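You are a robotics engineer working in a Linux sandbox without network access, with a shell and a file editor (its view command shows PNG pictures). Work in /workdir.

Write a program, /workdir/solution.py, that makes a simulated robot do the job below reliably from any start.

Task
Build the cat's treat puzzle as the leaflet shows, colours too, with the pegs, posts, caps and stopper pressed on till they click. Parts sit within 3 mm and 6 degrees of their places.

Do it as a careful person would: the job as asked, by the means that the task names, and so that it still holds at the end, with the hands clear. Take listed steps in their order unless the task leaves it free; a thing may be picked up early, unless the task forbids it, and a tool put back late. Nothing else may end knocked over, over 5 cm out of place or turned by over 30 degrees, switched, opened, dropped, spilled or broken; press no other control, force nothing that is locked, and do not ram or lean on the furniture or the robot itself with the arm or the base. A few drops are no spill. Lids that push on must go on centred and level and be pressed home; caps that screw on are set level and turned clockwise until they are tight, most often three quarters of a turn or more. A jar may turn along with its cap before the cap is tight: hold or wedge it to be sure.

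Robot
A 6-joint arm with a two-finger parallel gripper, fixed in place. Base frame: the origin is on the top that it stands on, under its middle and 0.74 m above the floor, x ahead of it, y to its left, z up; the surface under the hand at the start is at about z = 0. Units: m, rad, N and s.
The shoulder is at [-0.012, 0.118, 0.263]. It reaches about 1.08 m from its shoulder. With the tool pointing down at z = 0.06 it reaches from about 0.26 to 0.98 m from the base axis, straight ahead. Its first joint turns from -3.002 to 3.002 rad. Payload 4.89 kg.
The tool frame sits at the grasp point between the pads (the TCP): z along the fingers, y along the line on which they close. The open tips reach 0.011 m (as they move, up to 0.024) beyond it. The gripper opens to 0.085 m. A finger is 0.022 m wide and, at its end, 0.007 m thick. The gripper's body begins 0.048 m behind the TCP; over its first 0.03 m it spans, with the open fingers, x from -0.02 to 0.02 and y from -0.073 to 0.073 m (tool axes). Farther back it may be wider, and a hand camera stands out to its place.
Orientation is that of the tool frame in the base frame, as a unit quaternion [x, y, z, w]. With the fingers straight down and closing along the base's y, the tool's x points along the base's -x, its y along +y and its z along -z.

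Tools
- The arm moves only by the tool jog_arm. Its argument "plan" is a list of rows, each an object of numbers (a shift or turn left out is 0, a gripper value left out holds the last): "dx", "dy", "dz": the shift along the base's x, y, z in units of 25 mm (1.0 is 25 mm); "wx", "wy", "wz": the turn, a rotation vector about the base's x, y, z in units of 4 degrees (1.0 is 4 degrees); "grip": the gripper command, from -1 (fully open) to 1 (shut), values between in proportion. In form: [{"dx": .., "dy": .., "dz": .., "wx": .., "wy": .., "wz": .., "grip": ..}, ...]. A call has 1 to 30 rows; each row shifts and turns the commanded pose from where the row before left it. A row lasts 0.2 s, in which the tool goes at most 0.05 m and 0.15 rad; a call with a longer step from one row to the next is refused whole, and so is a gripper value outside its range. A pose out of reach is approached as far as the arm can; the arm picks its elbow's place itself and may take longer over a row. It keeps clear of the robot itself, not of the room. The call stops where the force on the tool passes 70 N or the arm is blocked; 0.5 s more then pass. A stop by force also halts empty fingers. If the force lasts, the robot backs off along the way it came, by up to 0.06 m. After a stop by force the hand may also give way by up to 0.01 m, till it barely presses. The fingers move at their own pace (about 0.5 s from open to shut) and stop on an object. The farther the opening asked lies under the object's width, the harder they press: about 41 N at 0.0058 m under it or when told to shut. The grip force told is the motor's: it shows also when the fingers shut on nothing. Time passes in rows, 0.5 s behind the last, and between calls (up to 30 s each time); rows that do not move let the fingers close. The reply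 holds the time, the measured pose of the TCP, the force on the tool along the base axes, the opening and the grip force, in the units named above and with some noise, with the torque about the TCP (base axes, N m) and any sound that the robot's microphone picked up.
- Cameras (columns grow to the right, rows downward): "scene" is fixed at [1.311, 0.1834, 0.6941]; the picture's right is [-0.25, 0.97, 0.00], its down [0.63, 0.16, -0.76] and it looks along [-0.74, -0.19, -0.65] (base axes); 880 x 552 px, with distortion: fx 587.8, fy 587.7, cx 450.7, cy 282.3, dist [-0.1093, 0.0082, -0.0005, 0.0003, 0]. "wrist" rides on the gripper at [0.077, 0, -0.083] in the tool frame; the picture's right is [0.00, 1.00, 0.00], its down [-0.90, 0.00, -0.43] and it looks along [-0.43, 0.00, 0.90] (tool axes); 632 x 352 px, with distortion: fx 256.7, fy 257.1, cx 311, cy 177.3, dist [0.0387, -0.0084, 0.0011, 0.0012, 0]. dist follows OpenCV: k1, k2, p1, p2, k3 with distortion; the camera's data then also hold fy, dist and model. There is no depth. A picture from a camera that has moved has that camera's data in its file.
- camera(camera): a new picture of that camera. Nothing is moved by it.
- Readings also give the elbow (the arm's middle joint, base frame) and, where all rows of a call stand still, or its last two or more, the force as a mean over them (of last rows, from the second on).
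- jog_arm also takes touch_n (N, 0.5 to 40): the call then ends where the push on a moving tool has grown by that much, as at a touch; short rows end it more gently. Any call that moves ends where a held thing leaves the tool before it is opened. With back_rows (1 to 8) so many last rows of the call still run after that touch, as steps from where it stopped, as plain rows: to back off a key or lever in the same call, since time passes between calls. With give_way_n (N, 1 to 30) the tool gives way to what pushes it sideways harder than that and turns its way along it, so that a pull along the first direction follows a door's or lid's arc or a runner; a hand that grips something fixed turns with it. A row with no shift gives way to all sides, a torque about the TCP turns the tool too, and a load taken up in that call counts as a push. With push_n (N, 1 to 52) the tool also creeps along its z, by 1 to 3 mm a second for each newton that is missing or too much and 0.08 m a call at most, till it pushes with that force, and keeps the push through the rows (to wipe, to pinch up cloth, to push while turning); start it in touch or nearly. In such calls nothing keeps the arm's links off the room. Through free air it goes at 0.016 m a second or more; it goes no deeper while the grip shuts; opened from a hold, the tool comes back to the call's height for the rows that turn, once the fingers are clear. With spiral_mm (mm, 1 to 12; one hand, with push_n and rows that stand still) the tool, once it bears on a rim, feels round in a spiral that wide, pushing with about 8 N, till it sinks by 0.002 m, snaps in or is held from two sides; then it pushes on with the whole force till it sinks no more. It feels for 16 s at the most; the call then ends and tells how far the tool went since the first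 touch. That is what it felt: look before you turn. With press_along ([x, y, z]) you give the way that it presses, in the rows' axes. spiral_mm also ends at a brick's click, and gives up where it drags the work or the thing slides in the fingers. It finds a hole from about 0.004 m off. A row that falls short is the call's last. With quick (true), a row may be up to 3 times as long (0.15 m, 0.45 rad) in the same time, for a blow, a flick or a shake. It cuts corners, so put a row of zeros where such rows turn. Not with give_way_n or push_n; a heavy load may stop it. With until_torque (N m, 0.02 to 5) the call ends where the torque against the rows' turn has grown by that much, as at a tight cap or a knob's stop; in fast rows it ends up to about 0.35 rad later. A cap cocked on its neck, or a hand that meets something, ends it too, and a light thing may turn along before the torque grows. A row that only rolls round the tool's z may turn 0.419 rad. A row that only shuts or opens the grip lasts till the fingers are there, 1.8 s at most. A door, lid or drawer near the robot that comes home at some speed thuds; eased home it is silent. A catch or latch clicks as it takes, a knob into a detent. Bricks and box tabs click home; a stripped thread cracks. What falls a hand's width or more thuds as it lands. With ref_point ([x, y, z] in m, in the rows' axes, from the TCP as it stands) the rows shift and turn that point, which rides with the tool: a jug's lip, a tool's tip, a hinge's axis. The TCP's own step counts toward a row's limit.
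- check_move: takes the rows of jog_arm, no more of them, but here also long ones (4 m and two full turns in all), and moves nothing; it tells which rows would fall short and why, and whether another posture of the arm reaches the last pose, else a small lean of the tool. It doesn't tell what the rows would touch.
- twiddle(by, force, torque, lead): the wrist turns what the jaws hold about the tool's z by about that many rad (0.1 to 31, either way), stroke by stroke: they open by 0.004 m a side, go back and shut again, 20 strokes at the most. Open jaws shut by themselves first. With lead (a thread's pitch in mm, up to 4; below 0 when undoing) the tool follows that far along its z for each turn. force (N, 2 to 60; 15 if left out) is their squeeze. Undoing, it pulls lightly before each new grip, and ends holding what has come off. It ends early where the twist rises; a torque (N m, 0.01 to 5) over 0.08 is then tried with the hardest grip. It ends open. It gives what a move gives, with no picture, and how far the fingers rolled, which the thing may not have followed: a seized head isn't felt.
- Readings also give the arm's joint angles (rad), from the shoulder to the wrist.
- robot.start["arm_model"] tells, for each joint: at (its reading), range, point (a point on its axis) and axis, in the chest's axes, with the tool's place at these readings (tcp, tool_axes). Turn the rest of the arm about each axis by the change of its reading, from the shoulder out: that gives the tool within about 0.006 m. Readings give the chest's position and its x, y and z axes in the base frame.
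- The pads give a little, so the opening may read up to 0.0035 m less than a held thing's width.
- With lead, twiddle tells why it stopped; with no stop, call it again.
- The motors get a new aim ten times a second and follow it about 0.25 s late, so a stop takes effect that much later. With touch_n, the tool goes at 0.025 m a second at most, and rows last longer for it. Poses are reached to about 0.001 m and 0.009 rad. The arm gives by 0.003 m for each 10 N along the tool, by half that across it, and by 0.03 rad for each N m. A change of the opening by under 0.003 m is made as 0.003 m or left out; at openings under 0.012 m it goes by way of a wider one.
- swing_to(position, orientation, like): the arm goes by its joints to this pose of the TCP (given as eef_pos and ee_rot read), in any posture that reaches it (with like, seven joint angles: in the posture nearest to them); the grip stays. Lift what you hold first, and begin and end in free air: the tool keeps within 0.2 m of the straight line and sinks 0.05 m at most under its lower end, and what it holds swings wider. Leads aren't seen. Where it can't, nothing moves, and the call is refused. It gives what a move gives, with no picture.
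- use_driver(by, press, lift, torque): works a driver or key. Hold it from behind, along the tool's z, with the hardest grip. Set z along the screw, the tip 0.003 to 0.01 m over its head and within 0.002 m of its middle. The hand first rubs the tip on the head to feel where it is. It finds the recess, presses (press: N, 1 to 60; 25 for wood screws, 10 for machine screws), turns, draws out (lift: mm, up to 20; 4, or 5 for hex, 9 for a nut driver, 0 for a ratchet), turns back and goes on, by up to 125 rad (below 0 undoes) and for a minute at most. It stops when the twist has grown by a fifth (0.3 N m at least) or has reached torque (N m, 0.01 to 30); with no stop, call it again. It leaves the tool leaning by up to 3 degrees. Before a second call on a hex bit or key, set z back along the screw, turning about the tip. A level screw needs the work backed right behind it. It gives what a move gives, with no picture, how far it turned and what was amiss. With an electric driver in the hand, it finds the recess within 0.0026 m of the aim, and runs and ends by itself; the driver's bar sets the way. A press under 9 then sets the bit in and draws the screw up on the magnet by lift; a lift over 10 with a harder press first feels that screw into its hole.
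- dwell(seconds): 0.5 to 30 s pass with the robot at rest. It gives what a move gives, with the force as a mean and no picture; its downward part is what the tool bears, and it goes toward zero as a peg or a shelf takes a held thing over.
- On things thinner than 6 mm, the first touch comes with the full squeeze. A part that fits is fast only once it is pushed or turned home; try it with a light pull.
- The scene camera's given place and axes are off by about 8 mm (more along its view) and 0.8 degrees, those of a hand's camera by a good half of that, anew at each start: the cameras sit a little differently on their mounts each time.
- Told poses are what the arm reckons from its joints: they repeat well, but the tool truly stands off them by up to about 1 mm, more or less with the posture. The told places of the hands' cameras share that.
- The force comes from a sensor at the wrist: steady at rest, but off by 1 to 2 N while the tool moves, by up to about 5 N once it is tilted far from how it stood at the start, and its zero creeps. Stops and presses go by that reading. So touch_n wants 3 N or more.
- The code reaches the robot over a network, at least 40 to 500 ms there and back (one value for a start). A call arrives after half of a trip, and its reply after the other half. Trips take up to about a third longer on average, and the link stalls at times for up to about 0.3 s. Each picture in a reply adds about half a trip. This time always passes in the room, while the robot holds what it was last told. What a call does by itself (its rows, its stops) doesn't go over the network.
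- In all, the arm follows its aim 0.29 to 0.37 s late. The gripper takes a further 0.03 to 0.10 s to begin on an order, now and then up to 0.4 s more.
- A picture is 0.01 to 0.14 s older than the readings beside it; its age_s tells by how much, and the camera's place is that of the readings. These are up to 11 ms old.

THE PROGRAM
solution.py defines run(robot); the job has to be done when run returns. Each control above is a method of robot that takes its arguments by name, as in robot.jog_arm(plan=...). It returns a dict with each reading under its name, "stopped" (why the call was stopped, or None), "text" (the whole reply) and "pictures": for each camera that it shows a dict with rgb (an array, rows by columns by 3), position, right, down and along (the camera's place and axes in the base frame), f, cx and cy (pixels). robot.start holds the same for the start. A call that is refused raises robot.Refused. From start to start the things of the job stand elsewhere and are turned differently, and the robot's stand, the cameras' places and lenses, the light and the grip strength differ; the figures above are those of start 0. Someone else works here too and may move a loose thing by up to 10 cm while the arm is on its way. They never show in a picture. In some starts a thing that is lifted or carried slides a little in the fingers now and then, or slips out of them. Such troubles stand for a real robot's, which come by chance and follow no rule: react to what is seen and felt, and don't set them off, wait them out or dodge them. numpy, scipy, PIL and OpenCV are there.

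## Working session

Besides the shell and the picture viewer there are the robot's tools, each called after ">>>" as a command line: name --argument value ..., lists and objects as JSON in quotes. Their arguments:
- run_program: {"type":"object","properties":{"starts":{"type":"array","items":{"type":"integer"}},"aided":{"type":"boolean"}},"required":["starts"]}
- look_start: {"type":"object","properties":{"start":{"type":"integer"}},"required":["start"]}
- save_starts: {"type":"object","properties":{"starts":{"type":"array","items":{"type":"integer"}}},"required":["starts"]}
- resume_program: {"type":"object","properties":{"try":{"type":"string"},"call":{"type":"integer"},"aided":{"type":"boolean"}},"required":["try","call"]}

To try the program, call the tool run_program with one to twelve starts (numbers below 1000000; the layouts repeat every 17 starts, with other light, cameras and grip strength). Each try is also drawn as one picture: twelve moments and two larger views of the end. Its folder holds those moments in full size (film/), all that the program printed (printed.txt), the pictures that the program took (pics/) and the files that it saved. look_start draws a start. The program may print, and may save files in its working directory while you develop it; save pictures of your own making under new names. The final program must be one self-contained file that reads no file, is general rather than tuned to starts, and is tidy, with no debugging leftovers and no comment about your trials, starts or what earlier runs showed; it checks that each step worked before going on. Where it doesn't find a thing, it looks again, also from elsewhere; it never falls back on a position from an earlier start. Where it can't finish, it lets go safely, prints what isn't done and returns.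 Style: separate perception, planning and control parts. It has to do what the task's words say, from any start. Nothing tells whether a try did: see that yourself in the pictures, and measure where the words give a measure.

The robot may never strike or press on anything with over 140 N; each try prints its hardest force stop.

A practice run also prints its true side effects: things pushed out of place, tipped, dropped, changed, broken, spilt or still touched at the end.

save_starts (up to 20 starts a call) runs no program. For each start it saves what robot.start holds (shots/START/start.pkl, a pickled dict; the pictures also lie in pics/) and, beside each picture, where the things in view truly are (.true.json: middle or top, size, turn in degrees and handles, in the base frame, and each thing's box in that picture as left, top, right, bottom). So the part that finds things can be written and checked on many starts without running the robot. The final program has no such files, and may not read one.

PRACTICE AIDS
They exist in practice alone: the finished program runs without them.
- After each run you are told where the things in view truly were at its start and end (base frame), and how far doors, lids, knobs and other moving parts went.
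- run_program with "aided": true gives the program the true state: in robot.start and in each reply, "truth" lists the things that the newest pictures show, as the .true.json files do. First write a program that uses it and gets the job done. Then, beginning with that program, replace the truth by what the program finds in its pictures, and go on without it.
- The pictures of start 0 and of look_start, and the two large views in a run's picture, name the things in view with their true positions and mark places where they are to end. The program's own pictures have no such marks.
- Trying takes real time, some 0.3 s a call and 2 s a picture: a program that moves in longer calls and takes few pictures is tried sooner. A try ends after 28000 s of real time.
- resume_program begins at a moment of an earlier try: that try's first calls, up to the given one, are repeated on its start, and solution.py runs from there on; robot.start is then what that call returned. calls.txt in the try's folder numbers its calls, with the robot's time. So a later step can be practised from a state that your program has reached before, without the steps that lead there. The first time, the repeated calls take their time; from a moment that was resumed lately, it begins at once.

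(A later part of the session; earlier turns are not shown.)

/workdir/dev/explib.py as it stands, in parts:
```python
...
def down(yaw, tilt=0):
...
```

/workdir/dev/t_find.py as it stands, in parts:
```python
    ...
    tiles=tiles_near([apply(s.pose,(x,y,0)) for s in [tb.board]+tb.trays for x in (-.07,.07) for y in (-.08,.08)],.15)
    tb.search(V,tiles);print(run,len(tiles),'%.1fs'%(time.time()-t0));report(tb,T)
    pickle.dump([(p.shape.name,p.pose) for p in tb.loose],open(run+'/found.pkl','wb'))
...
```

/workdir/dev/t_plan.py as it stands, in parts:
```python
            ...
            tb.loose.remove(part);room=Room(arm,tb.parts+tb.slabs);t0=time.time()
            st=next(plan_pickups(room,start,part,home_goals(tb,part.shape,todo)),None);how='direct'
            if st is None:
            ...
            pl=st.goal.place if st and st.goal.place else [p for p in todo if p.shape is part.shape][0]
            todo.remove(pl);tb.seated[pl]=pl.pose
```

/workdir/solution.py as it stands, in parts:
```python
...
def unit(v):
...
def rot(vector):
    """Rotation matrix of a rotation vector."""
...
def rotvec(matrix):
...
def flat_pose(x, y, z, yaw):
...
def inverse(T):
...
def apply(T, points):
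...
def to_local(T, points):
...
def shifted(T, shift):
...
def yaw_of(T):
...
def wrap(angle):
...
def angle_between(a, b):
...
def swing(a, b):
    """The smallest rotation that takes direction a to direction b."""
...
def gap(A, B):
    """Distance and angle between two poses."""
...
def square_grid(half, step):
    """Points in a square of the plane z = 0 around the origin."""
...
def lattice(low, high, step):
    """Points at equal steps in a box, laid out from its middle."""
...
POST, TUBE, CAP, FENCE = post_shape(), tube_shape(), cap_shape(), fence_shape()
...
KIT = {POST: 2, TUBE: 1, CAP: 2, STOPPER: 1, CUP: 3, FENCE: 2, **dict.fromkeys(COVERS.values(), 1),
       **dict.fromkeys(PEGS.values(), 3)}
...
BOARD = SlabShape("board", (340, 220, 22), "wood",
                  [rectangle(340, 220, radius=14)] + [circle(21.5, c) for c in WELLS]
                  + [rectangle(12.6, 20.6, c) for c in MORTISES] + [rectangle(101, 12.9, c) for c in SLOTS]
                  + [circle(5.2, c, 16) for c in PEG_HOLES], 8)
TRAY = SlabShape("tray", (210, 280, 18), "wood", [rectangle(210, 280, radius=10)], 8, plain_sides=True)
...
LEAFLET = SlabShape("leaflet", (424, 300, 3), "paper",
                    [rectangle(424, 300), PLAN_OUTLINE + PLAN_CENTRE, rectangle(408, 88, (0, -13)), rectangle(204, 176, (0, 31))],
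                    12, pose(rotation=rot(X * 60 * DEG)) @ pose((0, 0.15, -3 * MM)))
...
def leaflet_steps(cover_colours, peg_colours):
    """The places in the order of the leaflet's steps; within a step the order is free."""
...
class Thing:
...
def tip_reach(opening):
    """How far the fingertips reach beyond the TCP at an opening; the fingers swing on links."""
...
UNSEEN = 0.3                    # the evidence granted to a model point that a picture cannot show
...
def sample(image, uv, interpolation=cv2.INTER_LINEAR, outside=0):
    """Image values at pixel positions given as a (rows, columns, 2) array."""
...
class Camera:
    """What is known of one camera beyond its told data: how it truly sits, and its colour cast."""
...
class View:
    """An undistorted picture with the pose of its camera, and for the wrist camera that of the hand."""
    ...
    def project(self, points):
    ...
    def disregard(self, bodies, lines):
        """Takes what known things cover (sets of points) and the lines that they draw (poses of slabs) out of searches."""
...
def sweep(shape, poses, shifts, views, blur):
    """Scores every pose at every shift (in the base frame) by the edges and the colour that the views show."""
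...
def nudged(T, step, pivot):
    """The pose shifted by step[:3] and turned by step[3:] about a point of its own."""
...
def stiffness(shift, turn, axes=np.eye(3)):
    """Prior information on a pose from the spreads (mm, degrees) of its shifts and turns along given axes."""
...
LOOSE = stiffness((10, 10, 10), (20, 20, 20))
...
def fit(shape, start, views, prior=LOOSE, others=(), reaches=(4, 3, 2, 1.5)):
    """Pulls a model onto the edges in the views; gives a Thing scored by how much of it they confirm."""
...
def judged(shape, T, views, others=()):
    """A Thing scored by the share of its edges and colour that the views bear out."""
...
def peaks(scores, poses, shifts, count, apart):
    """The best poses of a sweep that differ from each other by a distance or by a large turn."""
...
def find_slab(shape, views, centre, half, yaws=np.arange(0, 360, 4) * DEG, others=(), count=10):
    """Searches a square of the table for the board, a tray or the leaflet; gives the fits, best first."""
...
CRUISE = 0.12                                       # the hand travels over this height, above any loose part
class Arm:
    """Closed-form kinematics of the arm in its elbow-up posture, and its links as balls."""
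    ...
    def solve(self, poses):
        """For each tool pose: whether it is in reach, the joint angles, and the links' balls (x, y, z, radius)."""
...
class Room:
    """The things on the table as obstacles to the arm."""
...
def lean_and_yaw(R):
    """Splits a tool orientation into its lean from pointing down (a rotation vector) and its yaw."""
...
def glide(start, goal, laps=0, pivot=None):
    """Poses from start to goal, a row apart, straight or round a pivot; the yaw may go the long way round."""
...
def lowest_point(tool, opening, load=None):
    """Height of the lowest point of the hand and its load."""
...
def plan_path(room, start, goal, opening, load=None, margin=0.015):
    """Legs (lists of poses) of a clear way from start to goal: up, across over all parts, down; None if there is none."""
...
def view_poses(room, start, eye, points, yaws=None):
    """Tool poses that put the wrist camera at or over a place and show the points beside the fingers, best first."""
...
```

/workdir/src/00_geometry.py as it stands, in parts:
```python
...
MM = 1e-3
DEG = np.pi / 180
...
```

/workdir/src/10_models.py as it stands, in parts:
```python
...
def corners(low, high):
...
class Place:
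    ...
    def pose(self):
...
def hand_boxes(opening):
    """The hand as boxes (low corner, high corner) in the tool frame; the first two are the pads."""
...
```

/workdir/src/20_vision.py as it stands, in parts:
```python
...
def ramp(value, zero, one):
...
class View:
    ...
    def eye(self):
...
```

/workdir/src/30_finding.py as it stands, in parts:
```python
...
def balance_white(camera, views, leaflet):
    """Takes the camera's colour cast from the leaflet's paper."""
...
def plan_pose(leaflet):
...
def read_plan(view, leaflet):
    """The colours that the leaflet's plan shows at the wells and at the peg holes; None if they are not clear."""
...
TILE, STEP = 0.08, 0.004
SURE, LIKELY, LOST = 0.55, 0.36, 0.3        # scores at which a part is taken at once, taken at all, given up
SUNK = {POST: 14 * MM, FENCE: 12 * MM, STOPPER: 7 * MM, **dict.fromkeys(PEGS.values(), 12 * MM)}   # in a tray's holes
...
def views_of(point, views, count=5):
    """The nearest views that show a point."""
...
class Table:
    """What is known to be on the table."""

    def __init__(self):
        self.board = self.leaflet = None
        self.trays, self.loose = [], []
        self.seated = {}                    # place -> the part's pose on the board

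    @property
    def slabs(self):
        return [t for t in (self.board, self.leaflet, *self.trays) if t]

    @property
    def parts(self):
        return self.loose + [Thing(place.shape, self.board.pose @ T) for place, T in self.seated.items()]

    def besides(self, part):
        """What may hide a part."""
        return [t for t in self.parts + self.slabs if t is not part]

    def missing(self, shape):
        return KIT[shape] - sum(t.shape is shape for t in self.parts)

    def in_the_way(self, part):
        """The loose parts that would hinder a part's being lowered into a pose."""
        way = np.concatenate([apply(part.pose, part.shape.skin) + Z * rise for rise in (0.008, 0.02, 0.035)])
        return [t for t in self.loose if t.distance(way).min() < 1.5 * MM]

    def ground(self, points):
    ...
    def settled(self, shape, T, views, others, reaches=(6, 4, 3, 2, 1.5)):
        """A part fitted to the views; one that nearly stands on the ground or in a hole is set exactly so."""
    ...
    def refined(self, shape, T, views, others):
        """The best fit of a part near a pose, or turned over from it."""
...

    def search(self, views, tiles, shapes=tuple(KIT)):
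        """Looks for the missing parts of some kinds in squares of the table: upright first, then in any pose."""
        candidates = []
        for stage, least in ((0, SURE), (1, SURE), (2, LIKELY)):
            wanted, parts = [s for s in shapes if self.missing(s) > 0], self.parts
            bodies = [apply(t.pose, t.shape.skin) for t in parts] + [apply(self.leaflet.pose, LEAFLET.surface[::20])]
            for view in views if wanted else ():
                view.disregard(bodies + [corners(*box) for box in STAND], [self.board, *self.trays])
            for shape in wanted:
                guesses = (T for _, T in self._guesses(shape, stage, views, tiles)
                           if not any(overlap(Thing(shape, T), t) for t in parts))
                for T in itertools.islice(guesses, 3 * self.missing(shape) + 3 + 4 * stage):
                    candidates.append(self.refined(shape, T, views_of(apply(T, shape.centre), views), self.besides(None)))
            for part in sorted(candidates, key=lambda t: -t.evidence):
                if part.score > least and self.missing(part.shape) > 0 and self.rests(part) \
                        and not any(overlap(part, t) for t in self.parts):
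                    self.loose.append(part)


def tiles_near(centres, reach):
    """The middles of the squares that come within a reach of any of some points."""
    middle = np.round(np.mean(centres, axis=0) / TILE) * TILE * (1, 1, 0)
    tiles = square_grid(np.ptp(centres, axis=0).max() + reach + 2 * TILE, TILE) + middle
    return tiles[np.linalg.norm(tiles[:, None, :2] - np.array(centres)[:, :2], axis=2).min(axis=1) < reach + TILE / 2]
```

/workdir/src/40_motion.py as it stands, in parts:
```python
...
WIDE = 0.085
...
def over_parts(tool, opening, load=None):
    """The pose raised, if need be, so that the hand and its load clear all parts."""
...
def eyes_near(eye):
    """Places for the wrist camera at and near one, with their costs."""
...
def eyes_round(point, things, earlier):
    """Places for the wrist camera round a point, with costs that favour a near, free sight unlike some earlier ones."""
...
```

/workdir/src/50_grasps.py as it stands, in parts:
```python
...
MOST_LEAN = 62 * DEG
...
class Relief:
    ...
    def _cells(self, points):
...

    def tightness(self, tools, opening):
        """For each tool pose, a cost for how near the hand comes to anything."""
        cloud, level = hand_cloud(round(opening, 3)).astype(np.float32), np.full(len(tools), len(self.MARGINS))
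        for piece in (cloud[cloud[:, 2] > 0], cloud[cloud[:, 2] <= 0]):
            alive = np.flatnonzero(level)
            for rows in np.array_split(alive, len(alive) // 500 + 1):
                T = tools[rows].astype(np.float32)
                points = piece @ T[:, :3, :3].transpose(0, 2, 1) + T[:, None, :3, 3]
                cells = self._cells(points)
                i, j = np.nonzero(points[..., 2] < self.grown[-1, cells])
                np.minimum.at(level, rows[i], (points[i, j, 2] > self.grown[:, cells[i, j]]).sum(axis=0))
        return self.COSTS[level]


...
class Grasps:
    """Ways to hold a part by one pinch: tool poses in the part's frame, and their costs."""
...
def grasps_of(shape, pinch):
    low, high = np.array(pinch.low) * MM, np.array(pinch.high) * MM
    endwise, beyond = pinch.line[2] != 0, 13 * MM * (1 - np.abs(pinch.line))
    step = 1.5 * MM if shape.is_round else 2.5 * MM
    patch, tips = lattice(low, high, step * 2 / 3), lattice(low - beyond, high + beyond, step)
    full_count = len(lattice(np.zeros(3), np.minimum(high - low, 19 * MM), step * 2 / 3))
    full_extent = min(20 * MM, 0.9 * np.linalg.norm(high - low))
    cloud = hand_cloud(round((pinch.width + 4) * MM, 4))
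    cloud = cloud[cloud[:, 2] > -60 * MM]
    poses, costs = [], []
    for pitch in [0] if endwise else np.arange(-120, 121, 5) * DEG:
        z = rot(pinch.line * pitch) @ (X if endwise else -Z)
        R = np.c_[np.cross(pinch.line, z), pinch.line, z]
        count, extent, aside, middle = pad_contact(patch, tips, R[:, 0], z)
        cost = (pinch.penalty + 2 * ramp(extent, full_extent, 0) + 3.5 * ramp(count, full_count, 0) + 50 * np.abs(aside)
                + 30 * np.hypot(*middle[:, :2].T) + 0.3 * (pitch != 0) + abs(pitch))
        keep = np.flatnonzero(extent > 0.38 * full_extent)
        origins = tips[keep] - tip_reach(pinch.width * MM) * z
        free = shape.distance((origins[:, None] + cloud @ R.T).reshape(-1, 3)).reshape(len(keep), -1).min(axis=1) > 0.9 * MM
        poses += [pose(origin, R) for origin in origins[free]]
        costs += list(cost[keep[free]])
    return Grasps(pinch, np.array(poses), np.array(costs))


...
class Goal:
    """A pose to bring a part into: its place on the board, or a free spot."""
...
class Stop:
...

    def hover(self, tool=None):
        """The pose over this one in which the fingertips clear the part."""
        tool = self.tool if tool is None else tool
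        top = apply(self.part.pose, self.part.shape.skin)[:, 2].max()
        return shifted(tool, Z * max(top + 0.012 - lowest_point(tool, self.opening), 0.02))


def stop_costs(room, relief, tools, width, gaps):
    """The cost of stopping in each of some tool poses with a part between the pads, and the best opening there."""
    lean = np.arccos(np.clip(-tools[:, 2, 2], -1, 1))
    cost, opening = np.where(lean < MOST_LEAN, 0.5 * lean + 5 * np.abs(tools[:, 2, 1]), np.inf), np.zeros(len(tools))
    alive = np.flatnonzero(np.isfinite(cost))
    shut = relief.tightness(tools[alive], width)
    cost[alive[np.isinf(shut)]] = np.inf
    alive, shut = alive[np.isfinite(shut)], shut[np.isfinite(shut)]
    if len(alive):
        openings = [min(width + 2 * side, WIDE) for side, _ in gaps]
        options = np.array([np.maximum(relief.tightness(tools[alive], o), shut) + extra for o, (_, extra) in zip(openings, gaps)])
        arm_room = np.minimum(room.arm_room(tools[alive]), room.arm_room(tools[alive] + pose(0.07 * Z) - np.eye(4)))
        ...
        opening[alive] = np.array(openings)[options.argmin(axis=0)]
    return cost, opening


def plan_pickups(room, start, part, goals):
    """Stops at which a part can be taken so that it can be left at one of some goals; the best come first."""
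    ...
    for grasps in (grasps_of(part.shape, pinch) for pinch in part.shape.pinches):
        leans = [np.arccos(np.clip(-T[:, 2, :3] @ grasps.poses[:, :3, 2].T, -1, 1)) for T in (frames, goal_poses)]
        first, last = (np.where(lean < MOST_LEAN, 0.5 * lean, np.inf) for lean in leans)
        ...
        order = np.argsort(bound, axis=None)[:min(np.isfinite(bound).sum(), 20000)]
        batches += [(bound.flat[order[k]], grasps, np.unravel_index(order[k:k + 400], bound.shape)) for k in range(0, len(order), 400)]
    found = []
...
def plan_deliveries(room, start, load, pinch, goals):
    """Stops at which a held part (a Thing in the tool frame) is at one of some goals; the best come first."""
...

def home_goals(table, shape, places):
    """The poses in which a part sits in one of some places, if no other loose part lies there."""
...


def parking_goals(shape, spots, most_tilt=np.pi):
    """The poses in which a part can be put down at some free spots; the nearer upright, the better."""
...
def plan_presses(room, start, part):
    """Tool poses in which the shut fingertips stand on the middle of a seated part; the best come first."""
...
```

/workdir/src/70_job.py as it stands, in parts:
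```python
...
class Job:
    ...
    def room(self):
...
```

```bash
cd /workdir && export OMP_NUM_THREADS=1 && python - <<'E'
p='src/50_grasps.py';s=open(p).read()
s=s.replace("np.arange(-120, 121, 5) * DEG","np.arange(-180, 180, 5) * DEG")
s=s.replace("0.3 * (pitch != 0) + abs(pitch))","0.3 * (pitch != 0) + np.arccos(abs(np.cos(pitch))))")
s=s.replace('''    def tightness(self, tools, opening):''','''    def clears(self, points):
        return points[..., 2] > self.grown[1, self._cells(points)]

    def tightness(self, tools, opening):''')
a=s.index('def stop_costs');b=s.index('def plan_pickups')
s=s[:a]+'''def lean_costs(tools):
    lean = np.arccos(np.clip(-tools[:, 2, 2], -1, 1))
    return np.where(lean < MOST_LEAN, 0.5 * lean + 5 * np.abs(tools[:, 2, 1]), np.inf)


def rough_costs(relief, frames, grasps):
    """For each pose of a part and each grasp, a cost no higher than that of the stop, from a few corners of the hand."""
    boxes = hand_boxes(grasps.pinch.width * MM)
    outmost = np.concatenate([corners(*box)[1::2] for box in boxes[[0, 1, 6, 7, 14, 15]]])
    costs = np.array([lean_costs(T @ grasps.poses) for T in frames])
    for T, row in zip(frames, costs):
        alive = np.flatnonzero(np.isfinite(row))
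        tools = T @ grasps.poses[alive]
        row[alive[~relief.clears(outmost @ tools[:, :3, :3].transpose(0, 2, 1) + tools[:, None, :3, 3]).all(axis=1)]] = np.inf
    return costs


def stop_costs(room, relief, tools, width, gaps):
    """The cost of stopping in each of some tool poses with a part between the pads, and the best opening there."""
    cost, opening = lean_costs(tools), np.zeros(len(tools))
    openings = np.array([min(width + 2 * side, WIDE) for side, _ in gaps])
    for rise in (0, 0.07):
        alive = np.flatnonzero(np.isfinite(cost))
        if len(alive):
            arm_room = room.arm_room(tools[alive] + pose(rise * Z) - np.eye(4))
            cost[alive] += np.where(arm_room > 0.004, ramp(arm_room, 0.04, 0), np.inf)
    alive = np.flatnonzero(np.isfinite(cost))
    shut = relief.tightness(tools[alive], width)
    cost[alive[np.isinf(shut)]] = np.inf
    alive, shut = alive[np.isfinite(shut)], shut[np.isfinite(shut)]
    options = np.array([np.maximum(relief.tightness(tools[alive], o), shut) + extra for o, (_, extra) in zip(openings, gaps)])
    cost[alive] += options.min(axis=0)
    opening[alive] = openings[options.argmin(axis=0)]
    return cost, opening


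'''+s[b:]
a=s.index('        leans = [');b=s.index('        batches += ')
s=s[:a]+'''        bound = grasps.costs + rough_costs(here, frames, grasps)
        usable = np.isfinite(bound).any(axis=0)
        leaving = rough_costs(there, goal_poses, Grasps(grasps.pinch, grasps.poses[usable], None)) + goal_costs[:, None]
        bound[:, usable] += leaving.min(axis=0)
        order = np.argsort(bound, axis=None)[:min(np.isfinite(bound).sum(), 40000)]
'''+s[b:]
open(p,'w').write(s)
E
(python dev/t_plan.py runs/012_start{2,4,7} >/tmp/a1 2>&1 & ALL=1 python dev/t_plan.py runs/012_start15 > /tmp/a2 2>&1; python dev/t_plan.py runs/012_start{13,16} >> /tmp/a2 2>&1; wait); cat /tmp/a1 /tmp/a2 | cut -c1-150
```

```text
== runs/012_start2
   direct stopper tilt 0 cost 4.8 w 32 open 48 tip [ 0. -0. 10.] lean 0 0 camup False (105, 56, 94.3) 2.5s
   direct blue cover tilt 51 cost 5.2 w 14 open 30 tip [-6.   0.  23.5] lean 15 60 camup True (4, 62, 37) 2.6s
   PARK tall peg tilt 95 cost 7.2 w 60 open 76 tip [ 1.5  0.  30. ] lean 5 0 camup True None 3.4s
   PARK short peg tilt 86 cost 8.4 w 40 open 56 tip [ 4.5 -6.  20. ] lean 4 0 camup True None 1.9s
== runs/012_start4
   direct stopper tilt 0 cost 4.8 w 32 open 48 tip [-0.  0. 10.] lean 0 0 camup True (105, 56, 94.3) 1.8s
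   PARK short peg tilt 90 cost 6.7 w 40 open 56 tip [ 4.5  3.  20. ] lean 0 0 camup True None 0.5s
   PARK short peg tilt 88 cost 6.6 w 40 open 56 tip [ 4.5  0.  20. ] lean 2 0 camup False None 0.5s
== runs/012_start7
   direct stopper tilt 0 cost 4.8 w 32 open 48 tip [ 0.  0. 10.] lean 0 0 camup True (105, 56, 94.3) 1.8s
   PARK short peg tilt 92 cost 5.9 w 40 open 56 tip [ 4.5  1.5 20. ] lean 2 0 camup True None 0.6s
   PARK tall peg tilt 91 cost 8.8 w 60 open 66 tip [ 4.5 -1.5 30. ] lean 1 0 camup False None 0.8s
   PARK short peg tilt 89 cost 8.7 w 40 open 50 tip [ 4.5 -9.  20. ] lean 1 0 camup False None 0.5s
== runs/012_start15
   direct post tilt 0 cost 1.0 w 12 open 28 tip [-0.  -2.5 57. ] lean 0 0 camup True (140, 56, 8) 4.5s
   direct post tilt 0 cost 0.9 w 12 open 22 tip [-0.  -0.  54.5] lean 0 0 camup True (70, 56, 8) 0.3s
   direct tube tilt 0 cost 0.2 w 32.4 open 48 tip [ 0.   0.  40.5] lean 0 0 camup False (105, 56, 37.3) 2.1s
   PARK cap tilt 180 cost 13.3 w 19 open 29 tip [ -0.  -12.5   6.7] lean 0 0 camup True None 3.6s
   direct cap tilt 0 cost 3.2 w 37 open 53 tip [-0.   0.   4.2] lean 0 0 camup True (140, 56, 88) 0.3s
   direct stopper tilt 0 cost 4.8 w 32 open 48 tip [ 0. -0. 10.] lean 0 0 camup False (105, 56, 94.3) 2.7s
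   direct cup tilt 0 cost 1.4 w 42 open 58 tip [ 0. -0. 17.] lean 0 0 camup True (-128, 62, 10) 3.3s
   direct cup tilt 0 cost 1.5 w 42 open 58 tip [-0. -0. 17.] lean 0 0 camup False (-62, 62, 10) 1.1s
   direct cup tilt 0 cost 1.4 w 42 open 58 tip [ 0.  0. 17.] lean 0 0 camup False (4, 62, 10) 0.9s
   direct yellow cover tilt 0 cost 1.0 w 14 open 30 tip [-0. -0. 13.] lean 0 0 camup False (-62, 62, 37) 2.4s
   direct blue cover tilt 0 cost 1.1 w 14 open 30 tip [-0.  0. 13.] lean 0 0 camup True (4, 62, 37) 2.4s
   direct red cover tilt 0 cost 1.0 w 14 open 30 tip [-0. -0. 13.] lean 0 0 camup True (-128, 62, 37) 2.5s
   direct fence tilt 0 cost 0.7 w 12 open 28 tip [ 2.5  0.  19.5] lean 0 0 camup False (78, -78, 10) 4.1s
   direct fence tilt 0 cost 1.1 w 12 open 28 tip [17.5  0.  19.5] lean 0 0 camup True (78, -26, 10) 0.2s
   PARK tall peg tilt 93 cost 7.6 w 60 open 66 tip [ 4.5  1.5 30. ] lean 3 0 camup False None 3.2s
   direct short peg tilt 88 cost 7.3 w 18 open 28 tip [-0.   0.  24.5] lean 38 50 camup True (-138, -76, 10) 1.9s
   direct tall peg tilt 0 cost 0.1 w 18 open 34 tip [ 0.  0. 33.] lean 0 0 camup False (-92, -76, 10) 0.7s
   direct tall peg tilt 0 cost 0.1 w 18 open 34 tip [-0.  0. 33.] lean 0 0 camup False (-46, -22, 10) 0.6s
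   direct short peg tilt 0 cost 1.1 w 18 open 34 tip [-1.5 -0.  18.5] lean 0 0 camup False (-46, -76, 10) 1.7s
   direct short peg tilt 0 cost 1.3 w 18 open 34 tip [-0.  0. 17.] lean 0 0 camup True (-92, -22, 10) 1.1s
== runs/012_start13
   direct tube tilt 0 cost 8.3 w 32.4 open 48 tip [ 0.  -7.5 63.5] lean 45 45 camup False (105, 56, 37.3) 2.2s
   direct stopper tilt 0 cost 4.8 w 32 open 48 tip [-0. -0. 10.] lean 0 0 camup True (105, 56, 94.3) 2.6s
   direct cup tilt 32 cost 4.1 w 42 open 58 tip [-7.5  0.  24.5] lean 18 50 camup True (-128, 62, 10) 3.6s
== runs/012_start16
   direct cap tilt 4 cost 4.1 w 37 open 53 tip [-0.  -0.   6.7] lean 4 0 camup True (70, 56, 88) 0.4s
   direct stopper tilt 0 cost 4.8 w 32 open 48 tip [ 0.  0. 10.] lean 0 0 camup False (105, 56, 94.3) 1.6s
   direct blue cover tilt 41 cost 4.8 w 14 open 30 tip [-6.   0.  23.5] lean 22 60 camup True (4, 62, 37) 0.4s
   PARK tall peg tilt 91 cost 7.6 w 60 open 70 tip [ 4.5 -7.5 30. ] lean 1 0 camup False None 0.4s
   direct short peg tilt 91 cost 6.8 w 18 open 34 tip [ 1.5  0.  24.5] lean 41 50 camup False (-138, -76, 10) 0.3s
```

```bash
cd /workdir && export OMP_NUM_THREADS=1 && python - <<'E'
p='src/50_grasps.py';s=open(p).read()
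s=s.replace("+ 30 * np.hypot(*middle[:, :2].T)","+ 70 * np.hypot(*middle[:, :2].T)")
s=s.replace("0.5 * lean + 5 * np.abs(tools[:, 2, 1])","0.2 * lean + 0.7 * lean ** 2 + 5 * np.abs(tools[:, 2, 1])")
s=s.replace('''    def hover(self, tool=None):
        """The pose over this one in which the fingertips clear the part."""
        tool = self.tool if tool is None else tool
        top = apply(self.part.pose, self.part.shape.skin)[:, 2].max()
        return shifted(tool, Z * max(top + 0.012 - lowest_point(tool, self.opening), 0.02))
''','''    @property
    def hover(self):
        """The pose over this one in which the fingertips clear the part."""
        top = apply(self.part.pose, self.part.shape.skin)[:, 2].max()
        return shifted(self.tool, Z * max(top + 0.012 - lowest_point(self.tool, self.opening), 0.02))
''')
s+='''

def centred(load, pinch):
    """A part's pose in the tool frame once the pads have drawn it into their middle."""
    middle = (np.array(pinch.low) + pinch.high) / 2 * MM
    R = swing(load.pose[:3, :3] @ pinch.line, Y) @ load.pose[:3, :3]
    return pose(apply(load.pose, middle) * (1, 0, 1) - R @ middle, R)
'''
open(p,'w').write(s)

p='src/30_finding.py';s=open(p).read()
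s=s.replace('''def tiles_near(''','''def levelled(T):
    return flat_pose(T[0, 3], T[1, 3], 0, yaw_of(T))


def fit_load(load, view, others):
    """The part between the pads (a Thing in the tool frame) as a view shows it, also if it has slid or swung."""
    shape, start, axes = load.shape, view.tool @ load.pose, view.tool[:3, :3]
    best = fit(shape, start, [view], stiffness((0.4, 0.15, 0.4), (0.1, 0.5, 0.1), axes), others)
    loose = stiffness((5, 0.15, 5), (0.1, 10, 0.1), axes)
    pivot = to_local(start, apply(view.tool, Z * (tip_reach(view.opening) - 6 * MM)))
    poses = [nudged(start, np.r_[0, 0, 0, axes[:, 1] * turn * DEG], pivot) for turn in range(-40, 41, 4)]
    shifts = square_grid(0.016, 1.5 * MM)[:, [0, 2, 1]] @ axes.T
    guesses = [start] + [T for _, T in peaks(sweep(shape, poses, shifts, [view], 2.5), poses, shifts, 3, 0.004)]
    other = max((fit(shape, T, [view], loose, others, (6, 4, 3, 2, 1.5)) for T in guesses), key=lambda t: t.score)
    print("      load", round(best.score, 2), to_local(view.tool, apply(best.pose, Z * 0)) * 1e3 - load.pose[:3, 3] * 1e3, rotvec(best.pose[:3, :3] @ start[:3, :3].T) @ axes / DEG, "| free", round(other.score, 2), to_local(view.tool, apply(other.pose, Z * 0)) * 1e3 - load.pose[:3, 3] * 1e3, rotvec(other.pose[:3, :3] @ start[:3, :3].T) @ axes / DEG, round(best.seen))  # DEV
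    best = other if other.score > best.score + 0.08 else best
    return Thing(shape, inverse(view.tool) @ best.pose, best.score)


def free_spots(table, tray, views, count=3):
    """Spots on a tray that look plain and have room round them, the best first."""
    for view in views:
        view.disregard([], [table.board, *table.trays])
    spots = apply(tray.pose, lattice(TRAY.high * (-1, -1, 1) + (0.045, 0.045, 0), TRAY.high - (0.045, 0.045, 0), 0.01))
    around = spots[:, None] + square_grid(0.014, 0.014)
    busy = np.mean([sample(v.activity, v.project(around), outside=UNSEEN).mean(axis=1) for v in views], axis=0)
    room = np.min([t.distance(spots + 0.02 * Z) for t in table.parts] + [np.full(len(spots), 0.1)], axis=0)
    cost, chosen = busy + ramp(room, 0.1, 0.03), []
    for k in np.argsort(cost):
        if room[k] > 0.035 and all(np.linalg.norm(spots[k] - spot) > 0.05 for spot in chosen):
            chosen.append(spots[k])
    return chosen[:count]


def tiles_near(''')
s=s.replace('''    def search(self, views, tiles, shapes=tuple(KIT)):''','''    def search(self, views, tiles, shapes):''')
s=s.replace("SURE, LIKELY, LOST = 0.55, 0.36, 0.3 ","SURE, LIKELY, LOST = 0.55, 0.42, 0.3 ")
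open(p,'w').write(s)
E
sed -i 's/tb.search(V,tiles)/tb.search(V,tiles,list(KIT))/' dev/t_find.py
cat > src/60_control.py <<'E'


# ======================================================================================
# Control: the arm, the fingers and the cameras
# ======================================================================================

STILL = {"dx": 0.0}
STIFFNESS = 3000.0              # of the arm against a push from below, N/m


class Setback(Exception):
    """A step did not work and has to be planned anew."""


class Hand:
    """Moves the arm and the fingers, takes pictures, and keeps the newest readings."""

    def __init__(self, robot):
        self.robot = robot
        self.arm = Arm(robot.start["arm_model"], np.array(robot.start["chest position"]))
        self.wrist_camera, self.scene_camera = Camera(), Camera()
        self.clicked = False
        self._note(robot.start)
        self.idle_force = self.force

    def _note(self, reply):
        self.reply = reply
        self.tool = pose(reply["eef_pos"], Rotation.from_quat(reply["ee_rot"]).as_matrix())
        self.opening = round(reply["width"], 4)
        self.force = np.array(reply["mean force"] if "mean force" in reply else reply["ft_force"])
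        self.clicked = self.clicked or "snap" in str(reply.get("heard"))

    def _rows(self, legs):
        rows, last = [], self.tool
        for leg in legs:
            rows += [STILL] * (2 if rows else 0)
            for T in leg:
                step = np.r_[(T[:3, 3] - last[:3, 3]) / 0.025, rotvec(T[:3, :3] @ last[:3, :3].T) / (4 * DEG)]
                rows.append(dict(zip(("dx", "dy", "dz", "wx", "wy", "wz"), step.tolist())))
                last = T
        return rows

    def _jog(self, rows, **options):
        """Runs rows; tells whether they all ran."""
        for first in range(0, len(rows), 30):
            try:
                self._note(self.robot.jog_arm(plan=rows[first:first + 30], **options))
            except self.robot.Refused as refusal:
                raise Setback(f"a move was refused ({refusal})") from None
            if self.reply["stopped"]:
                return False
        return True

    def _line(self, goal, step):
        """Poses on the straight way to a goal, at most a step apart."""
        shift, turn = goal[:3, 3] - self.tool[:3, 3], rotvec(goal[:3, :3] @ self.tool[:3, :3].T)
        count = int(np.ceil(max(np.linalg.norm(shift) / step, np.linalg.norm(turn) / (10 * step), 1)))
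        return [pose(self.tool[:3, 3] + t * shift, rot(t * turn) @ self.tool[:3, :3]) for t in np.arange(1, count + 1) / count]

    def can_follow(self, poses):
        picks = np.unique(np.linspace(0, len(poses) - 1, 28).round().astype(int))
        try:
            return not self.robot.check_move(plan=self._rows([[poses[k] for k in picks]])).get("would fall short")
        except self.robot.Refused:
            return True

    def follow(self, legs):
        """Runs through free air along legs of poses, pausing at the corners between them."""
        if not self._jog(self._rows(legs) + [STILL]):
            raise Setback(f"a move was stopped ({self.reply['stopped']})")
        if legs and gap(self.tool, legs[-1][-1])[0] > 0.03:
            raise Setback("a move fell short")

    def withdraw(self, height):
        """Goes straight up, gently at first."""
        first = min(height, 0.016)
        leg = self._line(shifted(self.tool, Z * first), 0.004)
        self.follow([leg + glide(leg[-1], shifted(leg[-1], Z * (height - first)))])

    def feel(self, goal, force, step=0.005):
        """Goes straight toward a pose until it is there or something pushes back; tells whether something did."""
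        return not self._jog(self._rows([self._line(goal, step)]), touch_n=force)

    def settle(self, goal, point=np.zeros(3)):
        """Corrects the pose in free air until a point of the tool is where it would be in a goal pose."""
        if gap(self.tool, goal)[1] > 0.4 * DEG:
            self._jog(self._rows([self._line(goal, 0.005)]) + [STILL])
        for _ in range(2):
            error = apply(goal, point) - apply(self.tool, point)
            if np.abs(error[:2]).max() > 0.6 * MM or abs(error[2]) > 2 * MM:
                self._jog(self._rows([self._line(shifted(self.tool, error), 0.005)]) + [STILL])
        if np.linalg.norm(apply(goal, point) - apply(self.tool, point)) > 4 * MM:
            raise Setback("the hand does not get to its place")
        self.idle_force = self.force

    def push(self, force, rows=8, **options):
        self._jog([STILL] * rows, push_n=force, press_along=[0, 0, -1], **options)

    def relax(self):
        """Rises until the hand no longer presses down."""
        for _ in range(4):
            load = self.force[2] - self.idle_force[2]
            if load < 3:
                return
            self._jog(self._rows([self._line(shifted(self.tool, Z * max((load - 1) / STIFFNESS, MM)), 0.004)]) + [STILL])

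    def set_opening(self, opening):
        if abs(opening - self.opening) > 1.5 * MM:
            self._jog([{"grip": float(np.clip(1 - 2 * opening / WIDE, -1, 1))}])

    def wrist_view(self):
        return View(self.robot.camera(camera="wrist")["pictures"]["wrist"], self.wrist_camera, self.tool, self.opening)

    def scene_view(self):
        return View(self.robot.camera(camera="scene")["pictures"]["scene"], self.scene_camera)


class Pilot:
    """Takes the hand, with what it carries, from place to place."""

    def __init__(self, hand, table):
        self.hand, self.table = hand, table
        self.load = self.pinch = None           # the held part, in the tool frame, and how it is held

    def room(self, *without):
        return Room(self.hand.arm, [t for t in self.table.parts + self.table.slabs if t not in without])

    def rise(self):
        height = CRUISE - lowest_point(self.hand.tool, self.hand.opening, self.load)
        if height > 3 * MM:
            self.hand.withdraw(height)

    def go(self, options, target=lambda option: option, opening=None):
        """Goes to the first of some options that there is a clear way to, feeling its way down; gives that option."""
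        hand, room = self.hand, self.room()
        self.rise()
        for option in itertools.islice(options, 15):
            goal = target(option)
            if opening:
                hand.set_opening(opening(option))
                self.rise()
            above = over_parts(goal, hand.opening, self.load)
            legs = plan_path(room, hand.tool, above, hand.opening, self.load)
            if legs is None:
                continue
            way = [T for leg in legs for T in leg] + [goal]
            if room.arm_room(way).min() < 0.04 and not hand.can_follow(way):
                print("      check_move says no")  # DEV
                continue
            hand.follow(legs)
            if above[2, 3] > goal[2, 3] + MM and hand.feel(goal, 8):
                raise Setback("something is in the way down")
            return option
        raise Setback("there is no clear way for the arm")

    def look(self, eyes, points, yaws=None):
        """A list with the view of some points from the best of some places; empty if the arm gets to none."""
        self.rise()
        if not self.load:
            self.hand.set_opening(WIDE)
        try:
            self.go(view_poses(self.room(), self.hand.tool, eyes, points, yaws))
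        except Setback as setback:
            print("      no view:", setback)  # DEV
            return []
        return [self.hand.wrist_view()]

    def look_round(self, point, count, hiding):
        """Near views of a point from several sides."""
        views = []
        for _ in range(count):
            views += self.look(eyes_round(point, hiding, [v.eye for v in views]), square_grid(0.03, 0.03) + point)
        return views

    def look_over(self, frame, sides=((-1, -1), (-1, 1), (1, 1), (1, -1))):
        """Views that together cover an area somewhat larger than a tray."""
        sides = [np.r_[side, 0] for side in sides]
        first = np.argmin([np.linalg.norm(apply(frame, side * 0.1) - self.hand.tool[:3, 3]) for side in sides])
        views = []
        for side in sides[first:] + sides[:first]:
            eye = apply(frame, side * (0.08, 0.11, 0) + 0.25 * Z)
            views += self.look(eyes_near(eye), apply(frame, square_grid(0.12, 0.06) + side * (0.03, 0.05, 0)))
        return views
E
cat > src/70_survey.py <<'E'


# ======================================================================================
# Control: looking for things, and keeping track of them
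# ======================================================================================

HIGH = 0.49                     # a height of the wrist camera at which the hand clears everything on the table


class Surveyor:
    def __init__(self, pilot):
        self.pilot, self.hand, self.table = pilot, pilot.hand, pilot.table
        self.leaflet_in_scene = None
        self.last_seen = {}                     # kind of part -> where one was lost

    def survey(self):
        """Finds all things; gives the leaflet's steps."""
        hand = self.hand
        hand.follow([glide(hand.tool, shifted(hand.tool, Z * max(HIGH - 0.09 - hand.tool[2, 3], 0.01)))])
        high, near = self.retried(self.calibrate)
        steps = leaflet_steps(*self.read_leaflet())
        self.map_parts(high, near)
        return steps

    @staticmethod
    def retried(action, times=4):
        for _ in range(times - 1):
            try:
                return action()
            except Setback as setback:
                print(f"{setback}; looking again")
        return action()

    def look_down(self, point, yaws=None):
        return self.pilot.look(eyes_near(np.r_[point[:2], HIGH]), square_grid(0.15, 0.15) + point * (1, 1, 0), yaws)

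    def ring_views(self):
        board = self.table.board.pose
        return [v for spot in ((-0.3, -0.1), (-0.3, 0.25), (0.3, 0.25), (0.3, -0.1)) for v in self.look_down(apply(board, (*spot, 0)))]

    def board_guesses(self):
        if self.table.board:
            yield self.table.board.centre
        for guess in find_slab(BOARD, [self.hand.scene_view()], np.array([0.35, 0]), 0.8, count=12)[:3]:
            yield guess.centre
        for bearing in np.array([0, -40, 40, -80, 80, -110, 110]) * DEG:
            yield 0.6 * np.array([np.cos(bearing), np.sin(bearing), 0])

    def spot_board(self):
        """Finds the board from high above; gives that view."""
        for guess in self.board_guesses():
            for view in self.look_down(guess):
                best = find_slab(BOARD, [view], guess, 0.3)[0]
                print("   board", round(best.score, 2), best.pose[:3, 3] * 1e3, yaw_of(best.pose) / DEG)  # DEV
                if best.score > (0.35 if self.table.seated else 0.45):
                    self.table.board = Thing(BOARD, levelled(best.pose))
                    return view
        raise Setback("the board was not found")

    def calibrate_on(self, views):
        board = calibrate(self.hand.wrist_camera, views, levelled(self.table.board.pose))
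        self.table.board = board
        checks = [judged(BOARD, board.pose, [view], self.table.besides(board)) for view in views]
        print("   calibrated", round(board.score, 2), board.pose[:3, 3] * 1e3, self.hand.wrist_camera.mount[:3, 3] / MM, np.array([c.score for c in checks]))  # DEV
        if len(views) < 3 or any(check.score < 0.4 and check.seen > 150 for check in checks):
            raise Setback("the views of the board disagree")

    def calibrate(self):
        """Finds the board, the leaflet and how the wrist camera sits; gives the high and the near views."""
        hand, table = self.hand, self.table
        hand.wrist_camera = Camera()
        high = [self.spot_board()]
        yaw, way = lean_and_yaw(hand.tool[:3, :3])[1], np.sign(hand.arm.solve([hand.tool])[1][0, 5])
        turns = yaw + way * np.array([75, 150, 225]) * DEG
        for turn in turns:
            high += self.look_down(table.board.centre + rot(Z * turn) @ (-0.08, 0, 0), turn + np.array([0, -0.4, 0.4]))
        self.calibrate_on(high)
        if not table.leaflet:
            self.find_leaflet(high)
        near = []
        for (x, y, z), turn in zip(((-0.12, -0.03, 0.215), (0, -0.07, 0.24), (0.12, -0.03, 0.215)), turns[::-1] - 0.5 * way):
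            points = apply(table.board.pose, square_grid(0.06, 0.06) + (x * 0.6, 0, 0.02))
            near += self.pilot.look(eyes_near(apply(table.board.pose, (x, y, z))), points, turn + np.array([0, -0.4, 0.4]))
        self.calibrate_on(high + near)
        return high, near

    def leaflet_guesses(self, views):
        board = self.table.board
        guesses = find_slab(LEAFLET, [self.hand.scene_view()], board.centre, 0.45, others=[board])[:2]
        guesses += find_slab(LEAFLET, views, board.centre, 0.45, others=[board])[:2] if views else []
        yield from sorted(guesses, key=lambda guess: -guess.score)
        yield from find_slab(LEAFLET, views + self.ring_views(), board.centre, 0.55, others=[board])[:4]

    def find_leaflet(self, views):
        for guess in self.leaflet_guesses(views):
            face = apply(guess.pose, LEAFLET.surface[::260])
            for view in self.pilot.look(eyes_near(apply(guess.pose, (0, -0.2, HIGH))), face):
                best = find_slab(LEAFLET, [view], guess.pose[:3, 3], 0.09, yaw_of(guess.pose) + np.arange(-12, 13, 4) * DEG, count=4)[0]
                print("   leaflet", round(guess.score, 2), round(best.score, 2), best.pose[:3, 3] * 1e3, yaw_of(best.pose) / DEG)  # DEV
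                if best.score > 0.45:
                    self.table.leaflet = best
                    self.leaflet_in_scene = self.leaflet_near(best, self.hand.scene_view(), 0.06)
                    balance_white(view.camera, [view], best)
                    return
        raise Setback("the leaflet was not found")

    @staticmethod
    def leaflet_near(leaflet, scene, reach):
        return find_slab(LEAFLET, [scene], leaflet.pose[:3, 3], reach, yaw_of(leaflet.pose) + np.arange(-28, 29, 4) * DEG, count=3)[0]

    def watch_leaflet(self):
        """Finds the leaflet anew if the fixed camera shows that it has moved."""
        scene, before = self.hand.scene_view(), self.leaflet_in_scene
        here = fit(LEAFLET, before.pose, [scene], stiffness((3, 3, 1), (0.2, 0.2, 1)))
        if here.score < 0.45:
            now = self.leaflet_near(before, scene, 0.13)
            if now.score > max(here.score + 0.15, 0.45) and gap(now.pose, before.pose)[0] > 0.012:
                print("   leaflet moved", round(here.score, 2), round(now.score, 2), (now.pose - before.pose)[:3, 3] * 1e3)  # DEV
                self.table.leaflet.pose = levelled(now.pose @ inverse(before.pose) @ self.table.leaflet.pose)
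                self.leaflet_in_scene = now

    def read_leaflet(self):
        for distance, aside, lift in ((0.17, 0, 0.7), (0.2, -0.4, 1.2), (0.2, 0.4, 1.2), (0.26, 0, 0.4), (0.15, 0, 1.5)):
            plan = plan_pose(self.table.leaflet)
            eye = plan[:3, 3] + distance * unit(plan[:3, 2] + aside * plan[:3, 0] + lift * Z)
            for view in self.pilot.look(eyes_near(eye), apply(plan, square_grid(0.05, 0.05))):
                colours = read_plan(view, self.table.leaflet)
                print("   plan", colours)  # DEV
                if colours:
                    return colours
            self.find_leaflet([])
        raise Setback("the leaflet could not be read")

    def tray_guesses(self, views):
        for extra in (lambda: [], self.ring_views):
            views = views + extra()
            for _ in range(2):
                yield from find_slab(TRAY, views, self.table.board.centre, 0.5, np.arange(0, 180, 4) * DEG, self.table.slabs)[:1]
            yield from find_slab(TRAY, views, self.table.board.centre, 0.5, np.arange(0, 180, 4) * DEG, self.table.slabs)[1:3]

    def map_parts(self, high, near):
        """Finds the trays, and the loose parts on and beside them."""
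        table, views = self.table, list(near)
        table.trays, table.loose = [], []
        for guess in self.tray_guesses(high):
            if any(np.linalg.norm(guess.centre - tray.centre) < 0.15 for tray in table.trays):
                continue
            over = self.pilot.look_over(guess.pose)
            if over:
                tray = find_slab(TRAY, over, guess.centre, 0.06, yaw_of(guess.pose) + np.arange(-8, 9, 4) * DEG, count=4)[0]
                print("   tray", round(guess.score, 2), round(tray.score, 2), to_local(table.board.pose, tray.pose[:3, 3]) * 1e3, len(over))  # DEV
                views += over
                table.trays += [tray] * (tray.score > 0.4)
            if len(table.trays) == 2:
                break
        centres = [apply(slab.pose, (x, y, 0)) for slab in (table.board, *table.trays) for x in (-0.07, 0.07) for y in (-0.08, 0.08)]
        table.search(views, tiles_near(centres, 0.15), list(KIT))
        print("   parts", [(t.shape.name, round(t.score, 2), round(t.tilt / DEG)) for t in table.loose if t.score < 0.6 or t.tilt > 0.1], "missing", [s.name for s in KIT if table.missing(s)])  # DEV

    def resurvey(self):
        """Finds the board, the trays and the loose parts anew."""
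        high = [self.spot_board()]
        for side in (-0.15, 0.15):
            high += self.look_down(apply(self.table.board.pose, (side, 0, 0)))
        self.track(self.table.board, high)
        self.map_parts(high, [])

    def track(self, slab, views, others=()):
        """Fits the board or a tray to new views; tells whether it is still about where it was."""
        others = self.table.besides(slab) + list(others)
        prior = stiffness((1.5, 1.5, 0.15), (0.03, 0.03, 0.6))
        now = fit(slab.shape, levelled(slab.pose), views, prior, others, (7, 5, 3, 2, 1.5))
        print("      track", slab.shape.name, round(now.score, 2), round(now.seen), (now.pose - slab.pose)[:3, 3] * 1e3, round(wrap(yaw_of(now.pose) - yaw_of(slab.pose)) / DEG, 2))  # DEV
        if now.score > 0.4:
            slab.pose = now.pose
        return now.score > 0.3 or now.seen < 60

    def refresh(self, views, point, target=None):
        """Fits what lies round a point to new views, and drops the parts that are gone from there; gives their kinds."""
        table, gone = self.table, []
        for slab in (table.board, *table.trays):
            if slab.distance(point[None])[0] < 0.06 and not self.track(slab, views):
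                print(f"the {slab.shape.name} has moved")
                self.resurvey()
                raise Setback("things have been moved")
        for part in [t for t in table.loose if np.linalg.norm(t.centre - point) < 0.1]:
            showing = views_of(part.centre, views)
            if len(showing) < 2 and part is not target:
                continue
            now = table.refined(part.shape, part.pose, showing, table.besides(part))
            if part is target or now.score < 0.5: print("      refit", part.shape.name, round(now.score, 2), round(now.seen), (now.centre - part.centre) * 1e3, "tilt", round(now.tilt / DEG, 1))  # DEV
            if now.score > (LIKELY if part is target else SURE):
                part.pose, part.score = now.pose, now.score
            elif part is target or now.score < LOST and now.seen > 80:
                self.lose(part)
                gone.append(part.shape)
        return gone

    def lose(self, part):
        if part in self.table.loose:
            self.table.loose.remove(part)
        self.last_seen[part.shape] = part.centre

    def examine(self, part):
        """Looks closely at a part and round it; gives the views, or None if it is not there."""
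        views = self.pilot.look_round(part.centre, 2 if part.tilt < 5 * DEG else 3, self.table.besides(part))
        gone = self.refresh(views, part.centre, part)
        if gone:
            self.table.search(views, tiles_near([part.centre], 0.1), gone)
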